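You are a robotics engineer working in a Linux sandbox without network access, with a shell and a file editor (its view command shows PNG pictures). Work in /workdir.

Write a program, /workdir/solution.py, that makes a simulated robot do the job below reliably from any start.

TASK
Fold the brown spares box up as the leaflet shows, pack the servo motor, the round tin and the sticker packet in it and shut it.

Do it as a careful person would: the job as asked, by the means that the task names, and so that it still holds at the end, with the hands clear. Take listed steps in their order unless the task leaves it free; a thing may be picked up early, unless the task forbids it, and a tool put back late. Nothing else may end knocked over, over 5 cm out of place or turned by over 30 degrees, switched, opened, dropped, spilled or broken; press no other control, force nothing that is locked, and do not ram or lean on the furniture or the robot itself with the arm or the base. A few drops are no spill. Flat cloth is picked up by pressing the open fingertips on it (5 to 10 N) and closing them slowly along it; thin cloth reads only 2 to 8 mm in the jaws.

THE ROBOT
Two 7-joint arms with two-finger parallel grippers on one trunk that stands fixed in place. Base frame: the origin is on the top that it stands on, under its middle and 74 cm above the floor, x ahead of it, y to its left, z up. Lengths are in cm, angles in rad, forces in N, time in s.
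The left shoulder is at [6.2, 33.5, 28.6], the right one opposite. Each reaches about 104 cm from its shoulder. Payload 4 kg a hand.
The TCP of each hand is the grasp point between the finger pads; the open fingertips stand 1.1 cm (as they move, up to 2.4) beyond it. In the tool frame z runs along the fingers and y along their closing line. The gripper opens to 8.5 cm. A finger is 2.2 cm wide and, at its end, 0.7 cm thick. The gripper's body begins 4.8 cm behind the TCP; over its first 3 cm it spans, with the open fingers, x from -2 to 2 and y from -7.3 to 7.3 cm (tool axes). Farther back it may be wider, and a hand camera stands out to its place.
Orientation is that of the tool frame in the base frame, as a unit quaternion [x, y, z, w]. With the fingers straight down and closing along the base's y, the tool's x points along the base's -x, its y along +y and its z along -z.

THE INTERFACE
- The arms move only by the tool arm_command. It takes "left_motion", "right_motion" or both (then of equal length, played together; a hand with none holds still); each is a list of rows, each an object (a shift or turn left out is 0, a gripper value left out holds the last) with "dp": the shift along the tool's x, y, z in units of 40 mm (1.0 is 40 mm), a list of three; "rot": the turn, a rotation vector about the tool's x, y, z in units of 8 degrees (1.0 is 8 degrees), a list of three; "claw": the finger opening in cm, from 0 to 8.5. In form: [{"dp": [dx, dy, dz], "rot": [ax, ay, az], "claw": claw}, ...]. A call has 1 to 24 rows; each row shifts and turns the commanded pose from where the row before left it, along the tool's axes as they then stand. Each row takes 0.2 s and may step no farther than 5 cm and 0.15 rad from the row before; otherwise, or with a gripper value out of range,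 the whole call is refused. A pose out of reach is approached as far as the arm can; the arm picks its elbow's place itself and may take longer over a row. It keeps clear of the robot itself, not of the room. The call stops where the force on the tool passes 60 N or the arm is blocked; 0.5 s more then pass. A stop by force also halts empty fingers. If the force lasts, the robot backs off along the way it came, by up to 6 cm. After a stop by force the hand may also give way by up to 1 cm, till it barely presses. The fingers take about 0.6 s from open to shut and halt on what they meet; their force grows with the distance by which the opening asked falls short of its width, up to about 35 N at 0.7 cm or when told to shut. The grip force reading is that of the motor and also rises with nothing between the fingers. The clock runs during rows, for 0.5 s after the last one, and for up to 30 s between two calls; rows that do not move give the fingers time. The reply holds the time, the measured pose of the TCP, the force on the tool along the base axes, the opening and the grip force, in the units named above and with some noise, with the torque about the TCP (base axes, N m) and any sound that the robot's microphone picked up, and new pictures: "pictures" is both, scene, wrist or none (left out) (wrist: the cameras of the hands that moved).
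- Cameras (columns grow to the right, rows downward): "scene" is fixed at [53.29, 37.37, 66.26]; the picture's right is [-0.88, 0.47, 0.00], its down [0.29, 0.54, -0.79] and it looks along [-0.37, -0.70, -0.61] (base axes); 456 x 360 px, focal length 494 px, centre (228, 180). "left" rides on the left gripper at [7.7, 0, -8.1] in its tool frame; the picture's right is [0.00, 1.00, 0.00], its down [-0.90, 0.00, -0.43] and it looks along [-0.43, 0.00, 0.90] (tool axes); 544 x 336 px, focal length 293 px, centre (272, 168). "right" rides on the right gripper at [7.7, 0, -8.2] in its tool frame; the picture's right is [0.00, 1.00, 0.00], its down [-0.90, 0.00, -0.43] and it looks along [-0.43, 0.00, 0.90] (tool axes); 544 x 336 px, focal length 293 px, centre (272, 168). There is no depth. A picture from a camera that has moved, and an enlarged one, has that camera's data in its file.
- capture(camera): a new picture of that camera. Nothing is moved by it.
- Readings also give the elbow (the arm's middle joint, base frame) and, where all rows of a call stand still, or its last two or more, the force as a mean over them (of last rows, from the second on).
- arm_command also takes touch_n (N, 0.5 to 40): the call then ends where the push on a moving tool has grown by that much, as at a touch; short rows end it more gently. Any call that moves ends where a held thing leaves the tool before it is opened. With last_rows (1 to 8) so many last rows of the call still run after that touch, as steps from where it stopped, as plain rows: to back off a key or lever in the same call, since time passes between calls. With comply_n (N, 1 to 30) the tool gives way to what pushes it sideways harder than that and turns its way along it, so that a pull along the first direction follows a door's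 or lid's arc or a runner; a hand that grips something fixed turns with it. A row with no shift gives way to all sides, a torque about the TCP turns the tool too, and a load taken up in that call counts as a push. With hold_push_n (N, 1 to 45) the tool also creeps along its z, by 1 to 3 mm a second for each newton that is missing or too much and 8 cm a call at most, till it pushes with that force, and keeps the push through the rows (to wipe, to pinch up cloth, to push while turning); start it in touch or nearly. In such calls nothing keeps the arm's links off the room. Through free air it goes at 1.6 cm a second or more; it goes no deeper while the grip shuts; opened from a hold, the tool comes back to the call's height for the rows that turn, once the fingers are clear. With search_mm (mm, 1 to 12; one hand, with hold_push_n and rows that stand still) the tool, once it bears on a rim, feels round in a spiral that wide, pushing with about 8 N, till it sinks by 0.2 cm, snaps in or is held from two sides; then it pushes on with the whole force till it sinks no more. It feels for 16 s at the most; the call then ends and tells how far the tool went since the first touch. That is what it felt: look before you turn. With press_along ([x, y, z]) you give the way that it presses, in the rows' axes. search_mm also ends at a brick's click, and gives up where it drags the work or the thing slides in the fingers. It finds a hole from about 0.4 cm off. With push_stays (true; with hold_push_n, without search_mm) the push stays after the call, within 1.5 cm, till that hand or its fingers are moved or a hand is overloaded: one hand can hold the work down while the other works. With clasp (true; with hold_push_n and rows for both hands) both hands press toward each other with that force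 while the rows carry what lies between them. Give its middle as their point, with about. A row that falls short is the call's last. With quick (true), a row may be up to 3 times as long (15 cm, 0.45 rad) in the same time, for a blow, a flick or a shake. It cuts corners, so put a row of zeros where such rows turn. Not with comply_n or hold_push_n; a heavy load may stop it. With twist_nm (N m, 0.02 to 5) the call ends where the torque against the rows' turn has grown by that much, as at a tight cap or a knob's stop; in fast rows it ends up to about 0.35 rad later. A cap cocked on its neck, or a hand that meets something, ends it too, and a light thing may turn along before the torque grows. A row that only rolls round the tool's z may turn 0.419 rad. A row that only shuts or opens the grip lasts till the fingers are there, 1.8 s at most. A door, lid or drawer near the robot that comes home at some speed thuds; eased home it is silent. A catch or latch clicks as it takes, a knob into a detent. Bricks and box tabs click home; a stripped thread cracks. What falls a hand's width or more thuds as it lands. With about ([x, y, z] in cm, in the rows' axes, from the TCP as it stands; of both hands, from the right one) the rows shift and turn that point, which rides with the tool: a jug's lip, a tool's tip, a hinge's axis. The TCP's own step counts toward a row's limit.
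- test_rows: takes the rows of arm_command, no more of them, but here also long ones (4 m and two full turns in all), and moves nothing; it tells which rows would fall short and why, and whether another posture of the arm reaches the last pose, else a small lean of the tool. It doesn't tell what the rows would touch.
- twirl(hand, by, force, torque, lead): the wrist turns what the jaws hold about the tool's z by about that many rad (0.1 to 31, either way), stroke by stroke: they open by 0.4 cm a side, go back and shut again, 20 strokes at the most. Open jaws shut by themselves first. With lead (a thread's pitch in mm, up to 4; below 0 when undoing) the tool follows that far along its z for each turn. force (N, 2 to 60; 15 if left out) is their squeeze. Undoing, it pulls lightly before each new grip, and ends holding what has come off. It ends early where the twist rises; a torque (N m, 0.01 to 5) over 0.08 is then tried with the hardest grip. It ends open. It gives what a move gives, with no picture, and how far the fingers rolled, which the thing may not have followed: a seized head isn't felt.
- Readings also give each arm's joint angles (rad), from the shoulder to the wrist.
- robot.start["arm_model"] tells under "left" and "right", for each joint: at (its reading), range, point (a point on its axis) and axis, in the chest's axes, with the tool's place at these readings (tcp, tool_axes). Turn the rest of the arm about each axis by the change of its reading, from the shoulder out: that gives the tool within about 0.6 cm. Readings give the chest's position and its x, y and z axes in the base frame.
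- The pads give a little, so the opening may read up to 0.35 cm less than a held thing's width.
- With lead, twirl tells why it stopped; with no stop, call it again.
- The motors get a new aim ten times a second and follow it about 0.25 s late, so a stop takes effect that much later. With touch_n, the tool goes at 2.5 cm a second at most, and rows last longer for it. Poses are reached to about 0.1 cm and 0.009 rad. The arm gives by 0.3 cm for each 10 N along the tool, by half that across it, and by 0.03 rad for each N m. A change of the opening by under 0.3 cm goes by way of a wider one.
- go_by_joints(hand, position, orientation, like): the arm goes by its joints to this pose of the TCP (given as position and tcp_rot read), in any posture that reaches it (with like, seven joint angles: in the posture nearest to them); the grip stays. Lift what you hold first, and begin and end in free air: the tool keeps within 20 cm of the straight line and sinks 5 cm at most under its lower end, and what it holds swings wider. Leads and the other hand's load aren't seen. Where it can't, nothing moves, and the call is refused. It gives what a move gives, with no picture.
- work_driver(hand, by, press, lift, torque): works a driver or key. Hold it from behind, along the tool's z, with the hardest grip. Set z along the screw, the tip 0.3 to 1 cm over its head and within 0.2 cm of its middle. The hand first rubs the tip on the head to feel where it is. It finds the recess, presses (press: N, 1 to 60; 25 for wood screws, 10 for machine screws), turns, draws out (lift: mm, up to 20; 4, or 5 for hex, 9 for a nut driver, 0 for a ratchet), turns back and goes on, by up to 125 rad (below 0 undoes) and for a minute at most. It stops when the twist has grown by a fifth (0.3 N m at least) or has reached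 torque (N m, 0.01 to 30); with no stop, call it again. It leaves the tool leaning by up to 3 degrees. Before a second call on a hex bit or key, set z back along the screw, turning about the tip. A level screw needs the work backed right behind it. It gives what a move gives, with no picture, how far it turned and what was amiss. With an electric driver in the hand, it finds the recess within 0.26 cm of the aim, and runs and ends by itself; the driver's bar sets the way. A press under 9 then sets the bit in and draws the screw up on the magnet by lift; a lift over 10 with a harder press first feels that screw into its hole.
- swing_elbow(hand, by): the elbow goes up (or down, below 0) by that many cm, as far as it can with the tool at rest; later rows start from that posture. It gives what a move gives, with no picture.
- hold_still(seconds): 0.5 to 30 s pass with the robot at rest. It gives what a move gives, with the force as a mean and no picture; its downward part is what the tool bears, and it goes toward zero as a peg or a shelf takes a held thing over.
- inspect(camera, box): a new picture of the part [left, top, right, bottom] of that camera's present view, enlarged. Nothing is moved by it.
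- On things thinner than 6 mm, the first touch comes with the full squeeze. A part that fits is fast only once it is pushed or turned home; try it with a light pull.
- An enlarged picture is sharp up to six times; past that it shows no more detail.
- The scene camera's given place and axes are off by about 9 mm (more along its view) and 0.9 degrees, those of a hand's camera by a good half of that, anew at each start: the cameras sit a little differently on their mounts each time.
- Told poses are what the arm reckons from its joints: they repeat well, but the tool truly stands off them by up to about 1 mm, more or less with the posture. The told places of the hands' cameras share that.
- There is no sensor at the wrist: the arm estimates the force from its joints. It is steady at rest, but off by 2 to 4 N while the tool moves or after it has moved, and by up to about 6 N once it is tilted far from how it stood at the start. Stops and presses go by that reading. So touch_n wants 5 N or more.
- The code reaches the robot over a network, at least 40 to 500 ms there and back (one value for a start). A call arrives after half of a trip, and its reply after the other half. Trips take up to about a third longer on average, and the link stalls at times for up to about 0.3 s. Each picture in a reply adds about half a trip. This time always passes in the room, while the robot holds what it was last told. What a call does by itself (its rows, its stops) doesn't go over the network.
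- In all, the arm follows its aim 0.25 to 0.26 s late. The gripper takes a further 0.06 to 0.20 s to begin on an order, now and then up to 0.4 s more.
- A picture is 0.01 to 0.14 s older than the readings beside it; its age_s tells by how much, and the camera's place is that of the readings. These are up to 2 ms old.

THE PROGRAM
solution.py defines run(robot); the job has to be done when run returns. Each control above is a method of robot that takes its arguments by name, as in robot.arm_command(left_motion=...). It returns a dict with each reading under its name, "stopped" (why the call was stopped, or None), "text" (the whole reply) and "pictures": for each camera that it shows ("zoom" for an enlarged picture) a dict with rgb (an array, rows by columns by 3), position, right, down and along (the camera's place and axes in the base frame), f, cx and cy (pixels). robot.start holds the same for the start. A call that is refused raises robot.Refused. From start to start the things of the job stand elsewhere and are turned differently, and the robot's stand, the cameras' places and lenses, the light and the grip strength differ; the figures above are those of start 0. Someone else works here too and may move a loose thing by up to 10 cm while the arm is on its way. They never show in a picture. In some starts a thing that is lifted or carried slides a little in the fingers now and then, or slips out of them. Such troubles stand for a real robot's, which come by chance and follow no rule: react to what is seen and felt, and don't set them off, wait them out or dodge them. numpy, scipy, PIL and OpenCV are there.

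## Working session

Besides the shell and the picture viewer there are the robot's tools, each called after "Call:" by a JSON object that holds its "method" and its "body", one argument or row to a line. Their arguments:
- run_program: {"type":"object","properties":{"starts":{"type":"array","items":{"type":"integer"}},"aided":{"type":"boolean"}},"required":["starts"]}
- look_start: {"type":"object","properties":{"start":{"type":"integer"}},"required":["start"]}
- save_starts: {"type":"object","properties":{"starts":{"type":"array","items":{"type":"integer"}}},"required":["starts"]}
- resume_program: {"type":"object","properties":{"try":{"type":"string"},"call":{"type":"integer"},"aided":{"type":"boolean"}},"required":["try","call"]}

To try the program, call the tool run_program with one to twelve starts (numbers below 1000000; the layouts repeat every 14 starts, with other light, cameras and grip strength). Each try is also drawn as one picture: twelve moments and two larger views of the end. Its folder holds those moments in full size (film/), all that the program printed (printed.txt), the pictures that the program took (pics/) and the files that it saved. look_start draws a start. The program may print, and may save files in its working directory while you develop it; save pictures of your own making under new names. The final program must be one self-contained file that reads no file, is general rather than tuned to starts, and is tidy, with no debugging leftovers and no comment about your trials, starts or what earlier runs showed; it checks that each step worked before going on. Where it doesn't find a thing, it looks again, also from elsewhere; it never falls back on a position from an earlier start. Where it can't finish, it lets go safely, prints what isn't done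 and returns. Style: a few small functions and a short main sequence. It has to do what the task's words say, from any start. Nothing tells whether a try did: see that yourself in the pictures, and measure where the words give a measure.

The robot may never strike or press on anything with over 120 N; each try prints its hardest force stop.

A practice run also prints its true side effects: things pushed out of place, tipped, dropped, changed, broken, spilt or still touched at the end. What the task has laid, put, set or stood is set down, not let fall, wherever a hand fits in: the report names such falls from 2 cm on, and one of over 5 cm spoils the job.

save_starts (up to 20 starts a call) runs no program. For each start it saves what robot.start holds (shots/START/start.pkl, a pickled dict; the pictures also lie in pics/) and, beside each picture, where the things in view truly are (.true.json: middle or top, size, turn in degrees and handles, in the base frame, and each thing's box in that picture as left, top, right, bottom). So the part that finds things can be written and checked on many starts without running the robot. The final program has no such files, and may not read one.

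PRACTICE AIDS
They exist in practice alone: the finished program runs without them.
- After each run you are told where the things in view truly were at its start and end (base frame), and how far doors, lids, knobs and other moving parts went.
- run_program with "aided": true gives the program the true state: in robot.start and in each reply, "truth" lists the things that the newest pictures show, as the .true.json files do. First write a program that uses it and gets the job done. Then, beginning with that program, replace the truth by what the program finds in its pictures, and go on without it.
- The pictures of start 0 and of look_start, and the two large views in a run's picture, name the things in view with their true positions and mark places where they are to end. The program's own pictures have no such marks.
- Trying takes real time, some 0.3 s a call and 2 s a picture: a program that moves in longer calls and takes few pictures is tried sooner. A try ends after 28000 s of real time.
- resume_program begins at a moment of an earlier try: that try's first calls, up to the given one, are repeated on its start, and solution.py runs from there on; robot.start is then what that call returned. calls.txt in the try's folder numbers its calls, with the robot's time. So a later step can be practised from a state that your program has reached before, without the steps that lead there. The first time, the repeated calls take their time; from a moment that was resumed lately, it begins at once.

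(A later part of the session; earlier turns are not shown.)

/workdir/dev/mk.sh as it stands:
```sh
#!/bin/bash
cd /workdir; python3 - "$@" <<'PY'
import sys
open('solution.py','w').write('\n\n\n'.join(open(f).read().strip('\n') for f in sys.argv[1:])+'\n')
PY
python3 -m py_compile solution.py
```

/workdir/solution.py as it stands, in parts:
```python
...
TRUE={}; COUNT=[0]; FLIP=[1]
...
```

View /workdir/runs/098_start512/film.png

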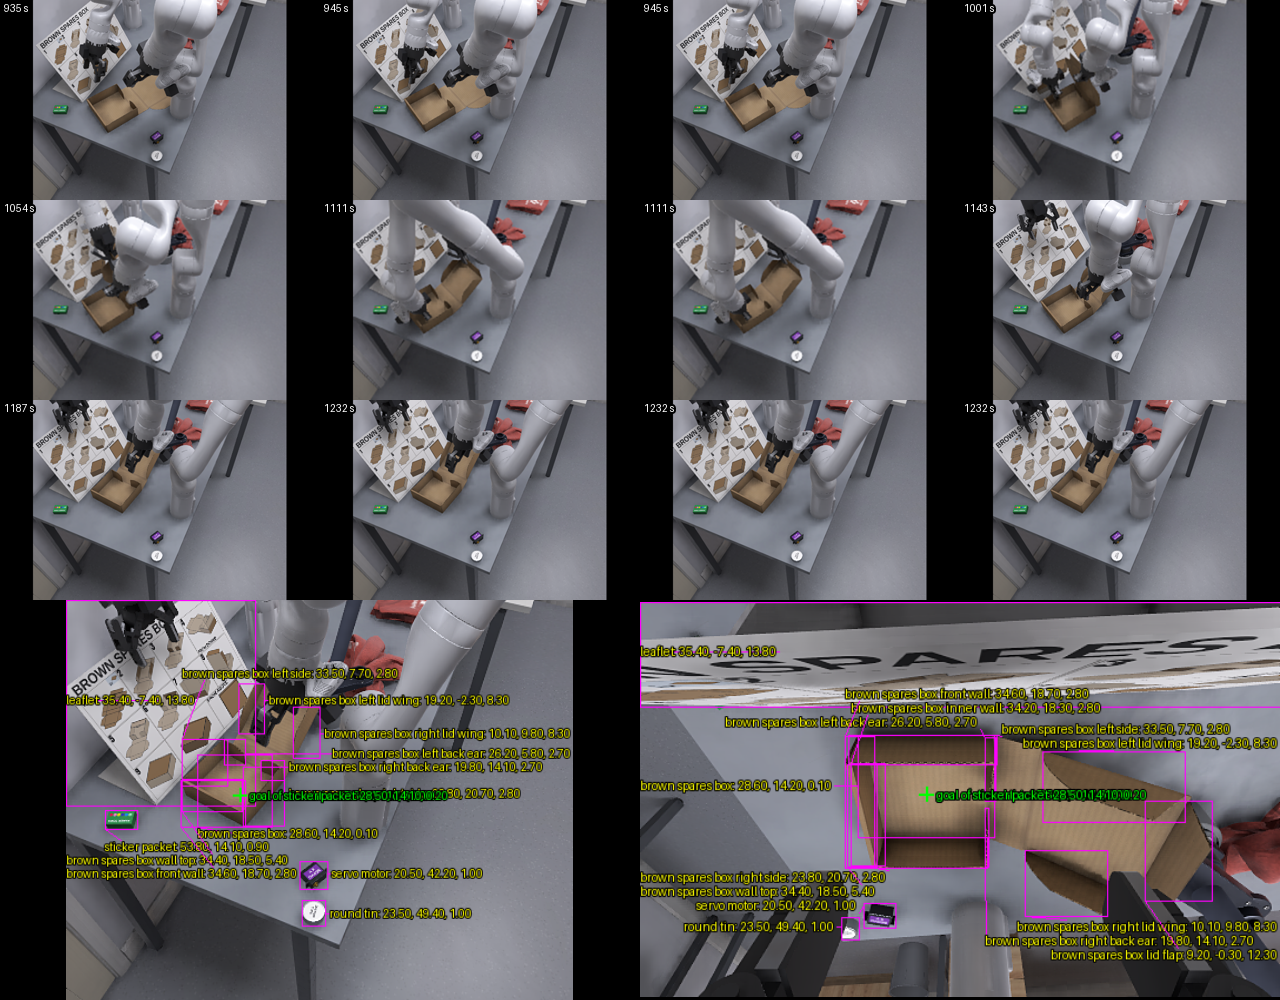

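```bash
cd /workdir; dev/mk.sh src/[a-f]_*.py; awk 'length>120' solution.py | wc -l; grep -c "pickle\|TRUE\[\|truth\|open(" solution.py; python3 -m pyflakes solution.py 2>&1 | head; cp solution.py dev/solution_v10.py; rm -rf dev/src_v10; cp -r src dev/src_v10; md5sum solution.py; wc solution.py; diff solution.py dev/solution_v9.py
```

```text
0
0
python3.13: No module named pyflakes
b8b71f20261b77ac886564b97be1b10a  solution.py
 1453  8333 66130 solution.py
28,31d27
< class Refusal(Trouble):
<     """The robot would not make a move."""
< 
< 
151c147
<             raise Refusal(f"a move of the {self.name} arm was refused: {refusal}") from refusal
---
>             raise Trouble(f"a move of the {self.name} arm was refused: {refusal}") from refusal
271d266
<         """Goes to a place to look from or, if there is no way to it, to one a little farther out."""
273,276c268
<             try:
<                 self.jump(post)
<             except Refusal:
<                 self.jump(post.moved(6 * U))
---
>             self.jump(post)
837c829
<     def tipped(tilt, claw=0, place=box):
---
>     def tipped(tilt, claw=0):
840,846c832
<         return place.tcp_way(p, R @ grip.R, claw)
< 
<     def tip(tilts):  # by a detour where the wing would else brush the near arm's foot and shoulder
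<         cramped = np.clip(9.5 - np.linalg.norm(box.point((-20, -12.3, 0)) - FEET[0]), 0, 4)
<         detour = Frame(*box.point(0.7 * cramped * U)[:2], box.azimuth - 2 * cramped)
<         places = [box.toward(detour, np.interp(tilt, (35, 50, 59), (1, 0.7, 0))) for tilt in tilts]
<         far.go(*[tipped(tilt, 0, place) for tilt, place in zip(tilts, places)], step=1.5, swing=0.1)
---
>         return box.tcp_way(p, R @ grip.R, claw)
855c841
<     tip((0, 10, 20, 35, 50, 59))
---
>     far.go(*map(tipped, (10, 20, 35, 50, 59)), step=1.5, swing=0.1)
869c855
<         tip(np.linspace(tilt, 0, 6))
---
>         far.go(*map(tipped, np.linspace(tilt, 0, 6)), step=1.5, swing=0.1)
```

Call:
{"method": "run_program", "body": {
  "starts": [614,615,616,617,618,619,620,621,622,623,624,625]
}}

```text
start 614: the program ran to its end; ended at 1042 s after 410 calls; force stops 0; side effects: none; picture: runs/099_start614/film.png
truly, at the start (base frame, cm): brown spares box middle [29.9, -25.9, 0.1], turned 60.0 degrees; servo motor middle [37.1, -48.5, 1.0], turned 53.0 degrees; brown spares box inside top [29.8, -25.8, 0.2], turned 60.0 degrees; round tin middle [18.7, -43.1, 1.0], turned 145.0 degrees; sticker packet middle [20.6, -51.9, 0.9], turned -57.0 degrees; brown spares box right back ear middle [26.6, -11.6, 0.1], turned to 0.0 degrees (shut 90.0, open 0.0); brown spares box right side middle [35.3, -16.6, 0.1], turned to -0.0 degrees (shut 90.0, open 0.0); brown spares box right front ear middle [44.0, -21.7, 0.1], turned to -0.0 degrees (shut 90.0, open 0.0); brown spares box right lid wing middle [17.3, -7.2, 0.1], turned to 0.0 degrees (shut 90.0, open 0.0); brown spares box back wall middle [21.1, -20.8, 0.1], turned to -0.0 degrees (shut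 90.0, open 0.0); red t-shirt middle [22.5, 19.8, 2.6], its own corners (two of the hem, then the upper outer ends) [[28.0, 22.1, 0.6], [25.4, 17.4, 0.2], [21.6, 23.1, 0.1], [22.6, 5.2, 0.7]], the middle of its top edge [18.5, 16.0, 0.2], 20% lying open; brown spares box left front ear middle [33.2, -40.3, 0.1], turned to -0.0 degrees (shut 90.0, open 0.0); brown spares box lid middle [12.7, -15.9, 0.1], turned to 0.0 degrees (shut 90.0, open 0.0); brown spares box front wall middle [38.6, -31.0, 0.1], turned to -0.0 degrees (shut 90.0, open 0.0); brown spares box wall top middle [41.1, -32.5, 0.1], turned to -0.0 degrees (shut 90.0, open 0.0); brown spares box inner wall middle [43.6, -33.9, 0.1], turned to -0.0 degrees (shut 90.0, open 0.0)
truly, at the end (base frame, cm): brown spares box right lid wing middle [36.5, -8.6, 3.3], turned to 92.5 degrees (shut 90.0, open 0.0); brown spares box left lid wing middle [36.6, -23.9, 3.3], turned to 92.9 degrees (shut 90.0, open 0.0); brown spares box right side middle [36.7, -8.1, 2.8], turned to 90.0 degrees (shut 90.0, open 0.0); brown spares box left side middle [36.8, -24.4, 2.8], turned to 89.8 degrees (shut 90.0, open 0.0); brown spares box lid middle [36.2, -16.3, 5.3], turned to 92.7 degrees (shut 90.0, open 0.0); brown spares box back wall middle [29.2, -16.3, 2.8], turned to 87.8 degrees (shut 90.0, open 0.0); brown spares box wall top middle [44.0, -16.2, 5.4], turned to 90.2 degrees (shut 90.0, open 0.0); red t-shirt middle [22.5, 19.8, 2.6], its own corners (two of the hem, then the upper outer ends) [[28.0, 22.1, 0.6], [25.4, 17.4, 0.2], [21.6, 23.1, 0.1], [22.6, 5.2, 0.7]], the middle of its top edge [18.5, 16.0, 0.2], 20% lying open; brown spares box inner wall middle [43.7, -16.2, 2.8], turned to 89.0 degrees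 (shut 90.0, open 0.0); brown spares box front wall middle [44.3, -16.2, 2.8], turned to 89.5 degrees (shut 90.0, open 0.0)
truly, parts that move: brown spares box right back ear turns from 90 (shut) to 0 (open) degrees: 0 at the start, -14.2 to 162.2 on the way, 89.5 at the end; brown spares box right side turns from 90 (shut) to 0 (open) degrees: -0 at the start, -0 to 144.7 on the way, 90 at the end; brown spares box right front ear turns from 90 (shut) to 0 (open) degrees: -0 at the start, -14.2 to 160.8 on the way, 89.6 at the end; brown spares box right lid wing turns from 90 (shut) to 0 (open) degrees: 0 at the start, 0 to 157.5 on the way, 92.5 at the end; brown spares box back wall turns from 90 (shut) to 0 (open) degrees: -0 at the start, -3.1 to 90.5 on the way, 87.8 at the end; brown spares box left front ear turns from 90 (shut) to 0 (open) degrees: -0 at the start, -23.4 to 157.5 on the way, 89.6 at the end; brown spares box lid turns from 90 (shut) to 0 (open) degrees: 0 at the start, -1.6 to 92.7 on the way, 92.7 at the end; brown spares box front wall turns from 90 (shut) to 0 (open) degrees: -0 at the start, -0 to 90.5 on the way, 89.5 at the end
The box is folded, packed and shut.

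start 615: the program ran to its end; ended at 995 s after 384 calls; force stops 0; side effects: none; picture: runs/099_start615/film.png
truly, at the start (base frame, cm): brown spares box middle [30.7, -26.9, 0.1], turned 109.0 degrees; servo motor middle [39.0, -50.0, 1.0], turned 110.0 degrees; brown spares box inside top [30.6, -27.0, 0.2], turned 109.0 degrees; round tin middle [28.7, -47.3, 1.0], turned -131.0 degrees; brown spares box right front ear middle [36.8, -13.5, 0.1], turned to -0.0 degrees (shut 90.0, open 0.0); brown spares box right side middle [27.2, -16.8, 0.1], turned to -0.0 degrees (shut 90.0, open 0.0); brown spares box wall top middle [43.0, -22.7, 0.1], turned to -0.0 degrees (shut 90.0, open 0.0); brown spares box inner wall middle [45.7, -21.8, 0.1], turned to -0.0 degrees (shut 90.0, open 0.0); brown spares box front wall middle [40.3, -23.6, 0.1], turned to -0.0 degrees (shut 90.0, open 0.0); brown spares box left side middle [34.2, -37.1, 0.1], turned to -0.0 degrees (shut 90.0, open 0.0); brown spares box right back ear middle [17.7, -20.1, 0.1], turned to 0.0 degrees (shut 90.0, open 0.0); brown spares box left front ear middle [43.8, -33.8, 0.1], turned to -0.0 degrees (shut 90.0, open 0.0); red t-shirt middle [22.5, 19.8, 2.6], its own corners (two of the hem, then the upper outer ends) [[28.0, 22.1, 0.6], [25.4, 17.4, 0.2], [21.6, 23.1, 0.1], [22.6, 5.2, 0.7]], the middle of its top edge [18.5, 16.0, 0.2], 20% lying open; brown spares box left back ear middle [24.7, -40.3, 0.1], turned to 0.0 degrees (shut 90.0, open 0.0); brown spares box back wall middle [21.1, -30.2, 0.1], turned to -0.0 degrees (shut 90.0, open 0.0); brown spares box left lid wing middle [14.8, -42.8, 0.1], turned to 0.0 degrees (shut 90.0, open 0.0)
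truly, at the end (base frame, cm): brown spares box left lid wing middle [36.2, -24.1, 3.3], turned to 93.9 degrees (shut 90.0, open 0.0); brown spares box right lid wing middle [36.3, -8.8, 3.3], turned to 92.3 degrees (shut 90.0, open 0.0); brown spares box left side middle [36.4, -24.6, 2.8], turned to 89.7 degrees (shut 90.0, open 0.0); brown spares box right side middle [36.5, -8.4, 2.8], turned to 90.0 degrees (shut 90.0, open 0.0); brown spares box lid middle [35.9, -16.5, 5.4], turned to 92.6 degrees (shut 90.0, open 0.0); brown spares box wall top middle [43.7, -16.5, 5.4], turned to 89.5 degrees (shut 90.0, open 0.0); brown spares box back wall middle [28.9, -16.4, 2.8], turned to 87.8 degrees (shut 90.0, open 0.0); red t-shirt middle [22.5, 19.8, 2.6], its own corners (two of the hem, then the upper outer ends) [[28.0, 22.1, 0.6], [25.4, 17.4, 0.2], [21.6, 23.1, 0.1], [22.6, 5.2, 0.7]], the middle of its top edge [18.5, 16.0, 0.2], 20% lying open; brown spares box lid flap middle [43.1, -16.5, 3.1], turned to 87.3 degrees (shut 90.0, open 0.0); brown spares box inner wall middle [43.4, -16.5, 2.8], turned to 89.7 degrees (shut 90.0, open 0.0); brown spares box front wall middle [43.9, -16.5, 2.8], turned to 89.5 degrees (shut 90.0, open 0.0)
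truly, parts that move: brown spares box right front ear turns from 90 (shut) to 0 (open) degrees: -0 at the start, -20 to 157.8 on the way, 89.6 at the end; brown spares box right side turns from 90 (shut) to 0 (open) degrees: -0 at the start, -0 to 146.2 on the way, 90 at the end; brown spares box wall top turns from 90 (shut) to 0 (open) degrees: -0 at the start, -0.1 to 90.8 on the way, 89.5 at the end; brown spares box inner wall turns from 90 (shut) to 0 (open) degrees: -0 at the start, -0.1 to 135.6 on the way, 89.7 at the end; brown spares box front wall turns from 90 (shut) to 0 (open) degrees: -0 at the start, -0.1 to 90.5 on the way, 89.5 at the end; brown spares box left side turns from 90 (shut) to 0 (open) degrees: -0 at the start, -0 to 147 on the way, 89.7 at the end; brown spares box right back ear turns from 90 (shut) to 0 (open) degrees: 0 at the start, -20 to 160.5 on the way, 89.5 at the end; brown spares box left front ear turns from 90 (shut) to 0 (open) degrees: -0 at the start, -22.2 to 161.1 on the way, 89.6 at the end
The box is folded, packed and shut.

start 616: the program ran to its end; ended at 967 s after 384 calls; force stops 0; side effects: none; picture: runs/099_start616/film.png
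truly, at the start (base frame, cm): brown spares box middle [29.2, -21.8, 0.1], turned 103.0 degrees; servo motor middle [26.9, -43.4, 1.0], turned 102.0 degrees; brown spares box inside top [29.0, -21.9, 0.2], turned 103.0 degrees; round tin middle [38.1, -45.8, 1.0], turned -90.0 degrees; sticker packet middle [18.6, -44.9, 0.9], turned 147.0 degrees; brown spares box inner wall middle [44.6, -18.3, 0.1], turned to -0.0 degrees (shut 90.0, open 0.0); brown spares box wall top middle [41.8, -19.0, 0.1], turned to -0.0 degrees (shut 90.0, open 0.0); brown spares box right front ear middle [36.7, -9.1, 0.1], turned to -0.0 degrees (shut 90.0, open 0.0); brown spares box front wall middle [39.0, -19.6, 0.1], turned to -0.0 degrees (shut 90.0, open 0.0); brown spares box left front ear middle [41.4, -30.0, 0.1], turned to -0.0 degrees (shut 90.0, open 0.0); brown spares box left side middle [31.5, -32.3, 0.1], turned to -0.0 degrees (shut 90.0, open 0.0); brown spares box right side middle [26.8, -11.4, 0.1], turned to -0.0 degrees (shut 90.0, open 0.0); brown spares box left back ear middle [21.7, -34.5, 0.1], turned to 0.0 degrees (shut 90.0, open 0.0); brown spares box right back ear middle [17.0, -13.6, 0.1], turned to 0.0 degrees (shut 90.0, open 0.0); brown spares box back wall middle [19.3, -24.1, 0.1], turned to -0.0 degrees (shut 90.0, open 0.0)
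truly, at the end (base frame, cm): brown spares box left lid wing middle [36.1, -24.3, 3.3], turned to 94.4 degrees (shut 90.0, open 0.0); brown spares box left side middle [36.3, -24.8, 2.8], turned to 89.6 degrees (shut 90.0, open 0.0); brown spares box right lid wing middle [36.2, -9.1, 3.3], turned to 93.1 degrees (shut 90.0, open 0.0); brown spares box right side middle [36.5, -8.6, 2.8], turned to 90.0 degrees (shut 90.0, open 0.0); brown spares box lid middle [35.8, -16.7, 5.3], turned to 92.9 degrees (shut 90.0, open 0.0); brown spares box right front ear middle [43.7, -11.6, 2.7], turned to 89.6 degrees (shut 90.0, open 0.0); brown spares box wall top middle [43.6, -16.8, 5.4], turned to 91.5 degrees (shut 90.0, open 0.0); brown spares box back wall middle [28.8, -16.6, 2.8], turned to 87.8 degrees (shut 90.0, open 0.0); brown spares box lid flap middle [43.0, -16.8, 3.0], turned to 87.0 degrees (shut 90.0, open 0.0); brown spares box inner wall middle [43.4, -16.8, 2.8], turned to 87.7 degrees (shut 90.0, open 0.0); brown spares box front wall middle [43.9, -16.8, 2.8], turned to 89.5 degrees (shut 90.0, open 0.0); red t-shirt middle [22.5, 24.8, 2.6], its own corners (two of the hem, then the upper outer ends) [[28.0, 27.1, 0.6], [25.4, 22.4, 0.2], [21.6, 28.1, 0.1], [22.6, 10.2, 0.7]], the middle of its top edge [18.5, 21.0, 0.2], 20% lying open
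truly, parts that move: brown spares box inner wall turns from 90 (shut) to 0 (open) degrees: -0 at the start, -0.1 to 133.8 on the way, 87.7 at the end; brown spares box wall top turns from 90 (shut) to 0 (open) degrees: -0 at the start, -0.1 to 92.4 on the way, 91.5 at the end; brown spares box right front ear turns from 90 (shut) to 0 (open) degrees: -0 at the start, -20 to 158.5 on the way, 89.6 at the end; brown spares box front wall turns from 90 (shut) to 0 (open) degrees: -0 at the start, -0.1 to 90.5 on the way, 89.5 at the end; brown spares box left front ear turns from 90 (shut) to 0 (open) degrees: -0 at the start, -20.4 to 159.3 on the way, 89.6 at the end; brown spares box left side turns from 90 (shut) to 0 (open) degrees: -0 at the start, -0 to 146.3 on the way, 89.6 at the end; brown spares box right side turns from 90 (shut) to 0 (open) degrees: -0 at the start, -0 to 146.2 on the way, 90 at the end; brown spares box left back ear turns from 90 (shut) to 0 (open) degrees: 0 at the start, -20.3 to 160 on the way, 89.5 at the end
The box is folded, packed and shut.

start 617: the program ran to its end; ended at 1078 s after 375 calls; force stops 0; side effects: none; picture: runs/099_start617/film.png
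truly, at the start (base frame, cm): brown spares box middle [25.2, -27.7, 0.1], turned 110.0 degrees; servo motor middle [40.3, -48.0, 1.0], turned -19.0 degrees; brown spares box inside top [25.1, -27.7, 0.2], turned 110.0 degrees; round tin middle [30.9, -51.2, 1.0], turned -116.0 degrees; sticker packet middle [19.1, -51.6, 0.9], turned -176.0 degrees; brown spares box right front ear middle [31.1, -14.2, 0.1], turned to -0.0 degrees (shut 90.0, open 0.0); brown spares box inner wall middle [40.1, -22.3, 0.1], turned to -0.0 degrees (shut 90.0, open 0.0); brown spares box wall top middle [37.5, -23.3, 0.1], turned to -0.0 degrees (shut 90.0, open 0.0); brown spares box front wall middle [34.7, -24.3, 0.1], turned to -0.0 degrees (shut 90.0, open 0.0); brown spares box right side middle [21.6, -17.6, 0.1], turned to -0.0 degrees (shut 90.0, open 0.0); red t-shirt middle [22.5, 19.8, 2.6], its own corners (two of the hem, then the upper outer ends) [[28.0, 22.1, 0.6], [25.4, 17.4, 0.2], [21.6, 23.1, 0.1], [22.6, 5.2, 0.7]], the middle of its top edge [18.5, 16.0, 0.2], 20% lying open; brown spares box left side middle [28.9, -37.8, 0.1], turned to -0.0 degrees (shut 90.0, open 0.0); brown spares box left front ear middle [38.4, -34.3, 0.1], turned to -0.0 degrees (shut 90.0, open 0.0); brown spares box right back ear middle [12.1, -21.0, 0.1], turned to 0.0 degrees (shut 90.0, open 0.0); brown spares box left back ear middle [19.4, -41.2, 0.1], turned to 0.0 degrees (shut 90.0, open 0.0); brown spares box back wall middle [15.7, -31.1, 0.1], turned to -0.0 degrees (shut 90.0, open 0.0)
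truly, at the end (base frame, cm): brown spares box left lid wing middle [37.2, -24.2, 3.2], turned to 94.3 degrees (shut 90.0, open 0.0); brown spares box right lid wing middle [37.1, -8.9, 3.2], turned to 91.1 degrees (shut 90.0, open 0.0); brown spares box left side middle [37.5, -24.8, 2.8], turned to 89.4 degrees (shut 90.0, open 0.0); brown spares box right side middle [37.3, -8.5, 2.8], turned to 89.4 degrees (shut 90.0, open 0.0); brown spares box lid middle [36.9, -16.6, 5.3], turned to 93.1 degrees (shut 90.0, open 0.0); brown spares box back wall middle [29.8, -16.7, 2.8], turned to 87.9 degrees (shut 90.0, open 0.0); brown spares box wall top middle [44.7, -16.6, 5.4], turned to 90.3 degrees (shut 90.0, open 0.0); red t-shirt middle [22.5, 19.8, 2.6], its own corners (two of the hem, then the upper outer ends) [[28.0, 22.1, 0.6], [25.4, 17.4, 0.2], [21.6, 23.1, 0.1], [22.6, 5.2, 0.7]], the middle of its top edge [18.5, 16.0, 0.2], 20% lying open; brown spares box lid flap middle [44.0, -16.6, 2.9], turned to 86.8 degrees (shut 90.0, open 0.0); brown spares box inner wall middle [44.4, -16.6, 2.8], turned to 88.9 degrees (shut 90.0, open 0.0); brown spares box front wall middle [44.9, -16.6, 2.8], turned to 89.5 degrees (shut 90.0, open 0.0)
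truly, parts that move: brown spares box right front ear turns from 90 (shut) to 0 (open) degrees: -0 at the start, -19.7 to 160.4 on the way, 89.6 at the end; brown spares box inner wall turns from 90 (shut) to 0 (open) degrees: -0 at the start, -0 to 130.5 on the way, 88.9 at the end; brown spares box wall top turns from 90 (shut) to 0 (open) degrees: -0 at the start, -0 to 91.6 on the way, 90.3 at the end; brown spares box front wall turns from 90 (shut) to 0 (open) degrees: -0 at the start, -0.1 to 90.5 on the way, 89.5 at the end; brown spares box right side turns from 90 (shut) to 0 (open) degrees: -0 at the start, -0 to 146.1 on the way, 89.4 at the end; brown spares box left side turns from 90 (shut) to 0 (open) degrees: -0 at the start, -0 to 146.8 on the way, 89.4 at the end; brown spares box left front ear turns from 90 (shut) to 0 (open) degrees: -0 at the start, -21.8 to 158.9 on the way, 89.6 at the end; brown spares box right back ear turns from 90 (shut) to 0 (open) degrees: 0 at the start, -19.7 to 161 on the way, 89.5 at the end
The box is folded, packed and shut.

start 618: the program ran to its end; ended at 1081 s after 377 calls; force stops 0; side effects: none; picture: runs/099_start618/film.png
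truly, at the start (base frame, cm): brown spares box middle [30.6, -19.0, 0.1], turned 102.0 degrees; servo motor middle [38.6, -39.1, 1.0], turned -164.0 degrees; brown spares box inside top [30.5, -19.0, 0.2], turned 102.0 degrees; round tin middle [29.8, -38.2, 1.0], turned 153.0 degrees; sticker packet middle [17.9, -38.8, 0.9], turned -51.0 degrees; brown spares box right front ear middle [38.3, -6.4, 0.1], turned to -0.0 degrees (shut 90.0, open 0.0); brown spares box right side middle [28.4, -8.5, 0.1], turned to -0.0 degrees (shut 90.0, open 0.0); brown spares box front wall middle [40.5, -16.9, 0.1], turned to -0.0 degrees (shut 90.0, open 0.0); brown spares box wall top middle [43.3, -16.3, 0.1], turned to -0.0 degrees (shut 90.0, open 0.0); brown spares box inner wall middle [46.1, -15.7, 0.1], turned to -0.0 degrees (shut 90.0, open 0.0); brown spares box right back ear middle [18.5, -10.6, 0.1], turned to 0.0 degrees (shut 90.0, open 0.0); brown spares box left front ear middle [42.8, -27.3, 0.1], turned to -0.0 degrees (shut 90.0, open 0.0); brown spares box left side middle [32.9, -29.5, 0.1], turned to -0.0 degrees (shut 90.0, open 0.0); brown spares box back wall middle [20.7, -21.1, 0.1], turned to -0.0 degrees (shut 90.0, open 0.0); brown spares box left back ear middle [23.0, -31.6, 0.1], turned to 0.0 degrees (shut 90.0, open 0.0); brown spares box right lid wing middle [8.8, -13.6, 0.1], turned to 0.0 degrees (shut 90.0, open 0.0)
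truly, at the end (base frame, cm): brown spares box right lid wing middle [36.6, -8.4, 3.3], turned to 91.0 degrees (shut 90.0, open 0.0); brown spares box left lid wing middle [36.8, -23.7, 3.3], turned to 93.4 degrees (shut 90.0, open 0.0); brown spares box right side middle [36.8, -8.0, 2.8], turned to 90.2 degrees (shut 90.0, open 0.0); brown spares box left side middle [37.0, -24.2, 2.8], turned to 89.3 degrees (shut 90.0, open 0.0); brown spares box lid middle [36.4, -16.1, 5.4], turned to 92.6 degrees (shut 90.0, open 0.0); brown spares box back wall middle [29.4, -16.2, 2.8], turned to 87.8 degrees (shut 90.0, open 0.0); brown spares box wall top middle [44.2, -16.0, 5.4], turned to 91.5 degrees (shut 90.0, open 0.0); brown spares box lid flap middle [43.6, -16.0, 3.1], turned to 87.2 degrees (shut 90.0, open 0.0); brown spares box inner wall middle [43.9, -16.0, 2.8], turned to 87.7 degrees (shut 90.0, open 0.0); brown spares box front wall middle [44.4, -16.0, 2.8], turned to 89.5 degrees (shut 90.0, open 0.0); red t-shirt middle [22.5, 29.8, 2.6], its own corners (two of the hem, then the upper outer ends) [[28.0, 32.1, 0.6], [25.4, 27.4, 0.2], [21.6, 33.1, 0.1], [22.6, 15.2, 0.7]], the middle of its top edge [18.5, 26.0, 0.2], 20% lying open
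truly, parts that move: brown spares box right front ear turns from 90 (shut) to 0 (open) degrees: -0 at the start, -14.4 to 161.7 on the way, 89.6 at the end; brown spares box right side turns from 90 (shut) to 0 (open) degrees: -0 at the start, -0 to 144.8 on the way, 90.2 at the end; brown spares box front wall turns from 90 (shut) to 0 (open) degrees: -0 at the start, -0.1 to 90.5 on the way, 89.5 at the end; brown spares box wall top turns from 90 (shut) to 0 (open) degrees: -0 at the start, -0 to 92.6 on the way, 91.5 at the end; brown spares box inner wall turns from 90 (shut) to 0 (open) degrees: -0 at the start, -0 to 134.5 on the way, 87.7 at the end; brown spares box right back ear turns from 90 (shut) to 0 (open) degrees: 0 at the start, -14.4 to 161.6 on the way, 89.6 at the end; brown spares box left front ear turns from 90 (shut) to 0 (open) degrees: -0 at the start, -24.6 to 156.3 on the way, 89.6 at the end; brown spares box left side turns from 90 (shut) to 0 (open) degrees: -0 at the start, -0 to 147.8 on the way, 89.3 at the end
The box is folded, packed and shut.

start 619: the program ran to its end; ended at 986 s after 394 calls; force stops 0; side effects: none; picture: runs/099_start619/film.png
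truly, at the start (base frame, cm): brown spares box middle [34.7, -20.5, 0.1], turned 91.0 degrees; servo motor middle [28.8, -41.4, 1.0], turned -92.0 degrees; brown spares box inside top [34.6, -20.5, 0.2], turned 91.0 degrees; round tin middle [37.8, -39.8, 1.0], turned -11.0 degrees; sticker packet middle [17.1, -38.4, 0.9], turned -45.0 degrees; brown spares box right side middle [34.4, -9.7, 0.1], turned to -0.0 degrees (shut 90.0, open 0.0); brown spares box right front ear middle [44.6, -9.5, 0.1], turned to -0.0 degrees (shut 90.0, open 0.0); brown spares box right back ear middle [24.4, -10.0, 0.1], turned to 0.0 degrees (shut 90.0, open 0.0); brown spares box front wall middle [44.8, -20.2, 0.1], turned to -0.0 degrees (shut 90.0, open 0.0); brown spares box wall top middle [47.7, -20.2, 0.1], turned to -0.0 degrees (shut 90.0, open 0.0); brown spares box inner wall middle [50.5, -20.1, 0.1], turned to -0.0 degrees (shut 90.0, open 0.0); brown spares box back wall middle [24.6, -20.7, 0.1], turned to -0.0 degrees (shut 90.0, open 0.0); brown spares box right lid wing middle [14.2, -11.1, 0.1], turned to 0.0 degrees (shut 90.0, open 0.0); brown spares box left side middle [34.9, -31.2, 0.1], turned to -0.0 degrees (shut 90.0, open 0.0); brown spares box left front ear middle [45.1, -31.0, 0.1], turned to -0.0 degrees (shut 90.0, open 0.0); brown spares box lid middle [14.8, -20.9, 0.1], turned to -0.0 degrees (shut 90.0, open 0.0)
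truly, at the end (base frame, cm): brown spares box left lid wing middle [36.2, -23.9, 3.2], turned to 94.5 degrees (shut 90.0, open 0.0); brown spares box right lid wing middle [36.8, -8.7, 3.2], turned to 92.4 degrees (shut 90.0, open 0.0); brown spares box left side middle [36.4, -24.5, 2.8], turned to 89.7 degrees (shut 90.0, open 0.0); brown spares box right side middle [37.0, -8.3, 2.8], turned to 89.9 degrees (shut 90.0, open 0.0); brown spares box lid middle [36.1, -16.3, 5.3], turned to 93.1 degrees (shut 90.0, open 0.0); brown spares box back wall middle [29.1, -16.1, 2.8], turned to 87.8 degrees (shut 90.0, open 0.0); brown spares box wall top middle [43.9, -16.6, 5.4], turned to 90.9 degrees (shut 90.0, open 0.0); brown spares box inner wall middle [43.6, -16.6, 2.8], turned to 88.3 degrees (shut 90.0, open 0.0); brown spares box front wall middle [44.2, -16.6, 2.8], turned to 89.5 degrees (shut 90.0, open 0.0); red t-shirt middle [22.5, 29.8, 2.6], its own corners (two of the hem, then the upper outer ends) [[28.0, 32.1, 0.6], [25.4, 27.4, 0.2], [21.6, 33.1, 0.1], [22.6, 15.2, 0.7]], the middle of its top edge [18.5, 26.0, 0.2], 20% lying open
truly, parts that move: brown spares box right side turns from 90 (shut) to 0 (open) degrees: -0 at the start, -0 to 146.1 on the way, 89.9 at the end; brown spares box right front ear turns from 90 (shut) to 0 (open) degrees: -0 at the start, -19.6 to 161.3 on the way, 89.6 at the end; brown spares box right back ear turns from 90 (shut) to 0 (open) degrees: 0 at the start, -19.6 to 160.1 on the way, 89.5 at the end; brown spares box front wall turns from 90 (shut) to 0 (open) degrees: -0 at the start, -0.1 to 90.5 on the way, 89.5 at the end; brown spares box wall top turns from 90 (shut) to 0 (open) degrees: -0 at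 the start, -0 to 91.7 on the way, 90.9 at the end; brown spares box inner wall turns from 90 (shut) to 0 (open) degrees: -0 at the start, -0 to 132.7 on the way, 88.3 at the end; brown spares box back wall turns from 90 (shut) to 0 (open) degrees: -0 at the start, -3 to 90.5 on the way, 87.8 at the end; brown spares box right lid wing turns from 90 (shut) to 0 (open) degrees: 0 at the start, 0 to 158.8 on the way, 92.4 at the end
The box is folded, packed and shut.

start 620: the program ran to its end; ended at 997 s after 400 calls; force stops 0; side effects: none; picture: runs/099_start620/film.png
truly, at the start (base frame, cm): brown spares box middle [28.8, -22.8, 0.1], turned 98.0 degrees; servo motor middle [41.0, -44.0, 1.0], turned -32.0 degrees; brown spares box inside top [28.7, -22.8, 0.2], turned 98.0 degrees; round tin middle [30.2, -42.2, 1.0], turned -117.0 degrees; sticker packet middle [19.0, -42.6, 0.9], turned -51.0 degrees; brown spares box right front ear middle [37.5, -10.8, 0.1], turned to -0.0 degrees (shut 90.0, open 0.0); brown spares box inner wall middle [44.6, -20.7, 0.1], turned to -0.0 degrees (shut 90.0, open 0.0); brown spares box left front ear middle [40.3, -32.1, 0.1], turned to -0.0 degrees (shut 90.0, open 0.0); brown spares box wall top middle [41.7, -21.0, 0.1], turned to -0.0 degrees (shut 90.0, open 0.0); brown spares box front wall middle [38.9, -21.4, 0.1], turned to -0.0 degrees (shut 90.0, open 0.0); brown spares box left side middle [30.3, -33.4, 0.1], turned to -0.0 degrees (shut 90.0, open 0.0); brown spares box right side middle [27.4, -12.1, 0.1], turned to -0.0 degrees (shut 90.0, open 0.0)
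truly, at the end (base frame, cm): brown spares box right lid wing middle [36.8, -8.3, 3.3], turned to 92.4 degrees (shut 90.0, open 0.0); brown spares box left lid wing middle [36.5, -23.6, 3.3], turned to 92.6 degrees (shut 90.0, open 0.0); brown spares box right side middle [37.0, -7.9, 2.8], turned to 90.3 degrees (shut 90.0, open 0.0); brown spares box left side middle [36.7, -24.1, 2.8], turned to 89.5 degrees (shut 90.0, open 0.0); brown spares box lid middle [36.3, -16.0, 5.3], turned to 92.7 degrees (shut 90.0, open 0.0); brown spares box back wall middle [29.3, -15.8, 2.8], turned to 87.8 degrees (shut 90.0, open 0.0); brown spares box wall top middle [44.1, -16.2, 5.4], turned to 89.9 degrees (shut 90.0, open 0.0); brown spares box lid flap middle [43.5, -16.1, 3.0], turned to 87.2 degrees (shut 90.0, open 0.0); brown spares box inner wall middle [43.8, -16.1, 2.8], turned to 89.3 degrees (shut 90.0, open 0.0); brown spares box front wall middle [44.3, -16.2, 2.8], turned to 89.5 degrees (shut 90.0, open 0.0); red t-shirt middle [22.5, 24.8, 2.6], its own corners (two of the hem, then the upper outer ends) [[28.0, 27.1, 0.6], [25.4, 22.4, 0.2], [21.6, 28.1, 0.1], [22.6, 10.2, 0.7]], the middle of its top edge [18.5, 21.0, 0.2], 20% lying open
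truly, parts that move: brown spares box right front ear turns from 90 (shut) to 0 (open) degrees: -0 at the start, -19.7 to 159.1 on the way, 89.6 at the end; brown spares box inner wall turns from 90 (shut) to 0 (open) degrees: -0 at the start, -0.1 to 133.4 on the way, 89.3 at the end; brown spares box left front ear turns from 90 (shut) to 0 (open) degrees: -0 at the start, -22.5 to 160.4 on the way, 89.6 at the end; brown spares box wall top turns from 90 (shut) to 0 (open) degrees: -0 at the start, -0.1 to 91 on the way, 89.9 at the end; brown spares box front wall turns from 90 (shut) to 0 (open) degrees: -0 at the start, -0.1 to 90.5 on the way, 89.5 at the end; brown spares box left side turns from 90 (shut) to 0 (open) degrees: -0 at the start, -0 to 147.1 on the way, 89.5 at the end; brown spares box right side turns from 90 (shut) to 0 (open) degrees: -0 at the start, -0 to 146.1 on the way, 90.3 at the end; brown spares box left back ear turns from 90 (shut) to 0 (open) degrees: 0 at the start, -22.4 to 162.2 on the way, 89.5 at the end
The box is folded, packed and shut.

start 621: the program ran to its end; ended at 1162 s after 390 calls; force stops 0; side effects: none; picture: runs/099_start621/film.png
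truly, at the start (base frame, cm): brown spares box middle [26.9, -21.1, 0.1], turned 82.0 degrees; servo motor middle [38.7, -40.2, 1.0], turned 166.0 degrees; brown spares box inside top [26.7, -21.1, 0.2], turned 82.0 degrees; round tin middle [30.8, -41.7, 1.0], turned 123.0 degrees; sticker packet middle [21.2, -39.7, 0.9], turned 115.0 degrees; brown spares box right front ear middle [38.4, -11.8, 0.1], turned to -0.0 degrees (shut 90.0, open 0.0); brown spares box right side middle [28.3, -10.4, 0.1], turned to -0.0 degrees (shut 90.0, open 0.0); brown spares box front wall middle [36.9, -22.4, 0.1], turned to -0.0 degrees (shut 90.0, open 0.0); brown spares box right back ear middle [18.3, -9.1, 0.1], turned to 0.0 degrees (shut 90.0, open 0.0); brown spares box wall top middle [39.8, -22.8, 0.1], turned to -0.0 degrees (shut 90.0, open 0.0); brown spares box inner wall middle [42.6, -23.2, 0.1], turned to -0.0 degrees (shut 90.0, open 0.0); brown spares box back wall middle [16.8, -19.7, 0.1], turned to -0.0 degrees (shut 90.0, open 0.0); brown spares box left front ear middle [35.5, -33.1, 0.1], turned to -0.0 degrees (shut 90.0, open 0.0); brown spares box right lid wing middle [8.1, -8.6, 0.1], turned to 0.0 degrees (shut 90.0, open 0.0); brown spares box left side middle [25.4, -31.7, 0.1], turned to -0.0 degrees (shut 90.0, open 0.0); red t-shirt middle [22.5, 29.8, 2.6], its own corners (two of the hem, then the upper outer ends) [[28.0, 32.1, 0.6], [25.4, 27.4, 0.2], [21.6, 33.1, 0.1], [22.6, 15.2, 0.7]], the middle of its top edge [18.5, 26.0, 0.2], 20% lying open
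truly, at the end (base frame, cm): brown spares box middle [36.5, -15.7, 0.1], turned 89.0 degrees; brown spares box right lid wing middle [36.5, -8.1, 3.3], turned to 94.0 degrees (shut 90.0, open 0.0); brown spares box left lid wing middle [36.1, -23.3, 3.3], turned to 93.8 degrees (shut 90.0, open 0.0); brown spares box right side middle [36.7, -7.6, 2.8], turned to 89.3 degrees (shut 90.0, open 0.0); brown spares box left side middle [36.3, -23.9, 2.8], turned to 89.3 degrees (shut 90.0, open 0.0); brown spares box lid middle [35.9, -15.7, 5.4], turned to 92.4 degrees (shut 90.0, open 0.0); brown spares box back wall middle [28.9, -15.5, 2.8], turned to 87.8 degrees (shut 90.0, open 0.0); brown spares box wall top middle [43.8, -15.9, 5.4], turned to 90.9 degrees (shut 90.0, open 0.0); brown spares box lid flap middle [43.1, -15.9, 3.1], turned to 87.4 degrees (shut 90.0, open 0.0); brown spares box inner wall middle [43.5, -15.9, 2.8], turned to 88.4 degrees (shut 90.0, open 0.0); brown spares box front wall middle [44.0, -15.9, 2.8], turned to 89.5 degrees (shut 90.0, open 0.0); red t-shirt middle [22.5, 29.8, 2.6], its own corners (two of the hem, then the upper outer ends) [[28.0, 32.1, 0.6], [25.4, 27.4, 0.2], [21.6, 33.1, 0.1], [22.6, 15.2, 0.7]], the middle of its top edge [18.5, 26.0, 0.2], 20% lying open
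truly, parts that move: brown spares box right front ear turns from 90 (shut) to 0 (open) degrees: -0 at the start, -17.2 to 161.2 on the way, 89.6 at the end; brown spares box right side turns from 90 (shut) to 0 (open) degrees: -0 at the start, -0 to 145.3 on the way, 89.3 at the end; brown spares box front wall turns from 90 (shut) to 0 (open) degrees: -0 at the start, -0.1 to 90.5 on the way, 89.5 at the end; brown spares box right back ear turns from 90 (shut) to 0 (open) degrees: 0 at the start, -17.2 to 160.9 on the way, 89.5 at the end; brown spares box wall top turns from 90 (shut) to 0 (open) degrees: -0 at the start, -0 to 91.8 on the way, 90.9 at the end; brown spares box inner wall turns from 90 (shut) to 0 (open) degrees: -0 at the start, -0 to 132.7 on the way, 88.4 at the end; brown spares box back wall turns from 90 (shut) to 0 (open) degrees: -0 at the start, -2.9 to 90.5 on the way, 87.8 at the end; brown spares box left front ear turns from 90 (shut) to 0 (open) degrees: -0 at the start, -20.8 to 158.9 on the way, 89.6 at the end
The box is folded, packed and shut.

start 622: the program ran to its end; ended at 991 s after 384 calls; force stops 0; side effects: none; picture: runs/099_start622/film.png
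truly, at the start (base frame, cm): brown spares box middle [26.9, -28.7, 0.1], turned 94.0 degrees; servo motor middle [38.4, -49.7, 1.0], turned 115.0 degrees; brown spares box inside top [26.7, -28.7, 0.2], turned 94.0 degrees; round tin middle [28.9, -49.8, 1.0], turned 124.0 degrees; sticker packet middle [20.7, -49.1, 0.9], turned -49.0 degrees; brown spares box right front ear middle [36.2, -17.2, 0.1], turned to -0.0 degrees (shut 90.0, open 0.0); brown spares box right side middle [26.0, -17.9, 0.1], turned to -0.0 degrees (shut 90.0, open 0.0); brown spares box left front ear middle [37.8, -38.6, 0.1], turned to -0.0 degrees (shut 90.0, open 0.0); brown spares box wall top middle [39.8, -27.7, 0.1], turned to -0.0 degrees (shut 90.0, open 0.0); brown spares box front wall middle [37.0, -27.9, 0.1], turned to -0.0 degrees (shut 90.0, open 0.0); brown spares box inner wall middle [42.7, -27.5, 0.1], turned to -0.0 degrees (shut 90.0, open 0.0); brown spares box left side middle [27.7, -39.4, 0.1], turned to -0.0 degrees (shut 90.0, open 0.0); brown spares box right back ear middle [16.0, -18.7, 0.1], turned to 0.0 degrees (shut 90.0, open 0.0); red t-shirt middle [22.5, 19.8, 2.6], its own corners (two of the hem, then the upper outer ends) [[28.0, 22.1, 0.6], [25.4, 17.4, 0.2], [21.6, 23.1, 0.1], [22.6, 5.2, 0.7]], the middle of its top edge [18.5, 16.0, 0.2], 20% lying open; brown spares box left back ear middle [17.6, -40.1, 0.1], turned to 0.0 degrees (shut 90.0, open 0.0); brown spares box back wall middle [16.8, -29.4, 0.1], turned to -0.0 degrees (shut 90.0, open 0.0)
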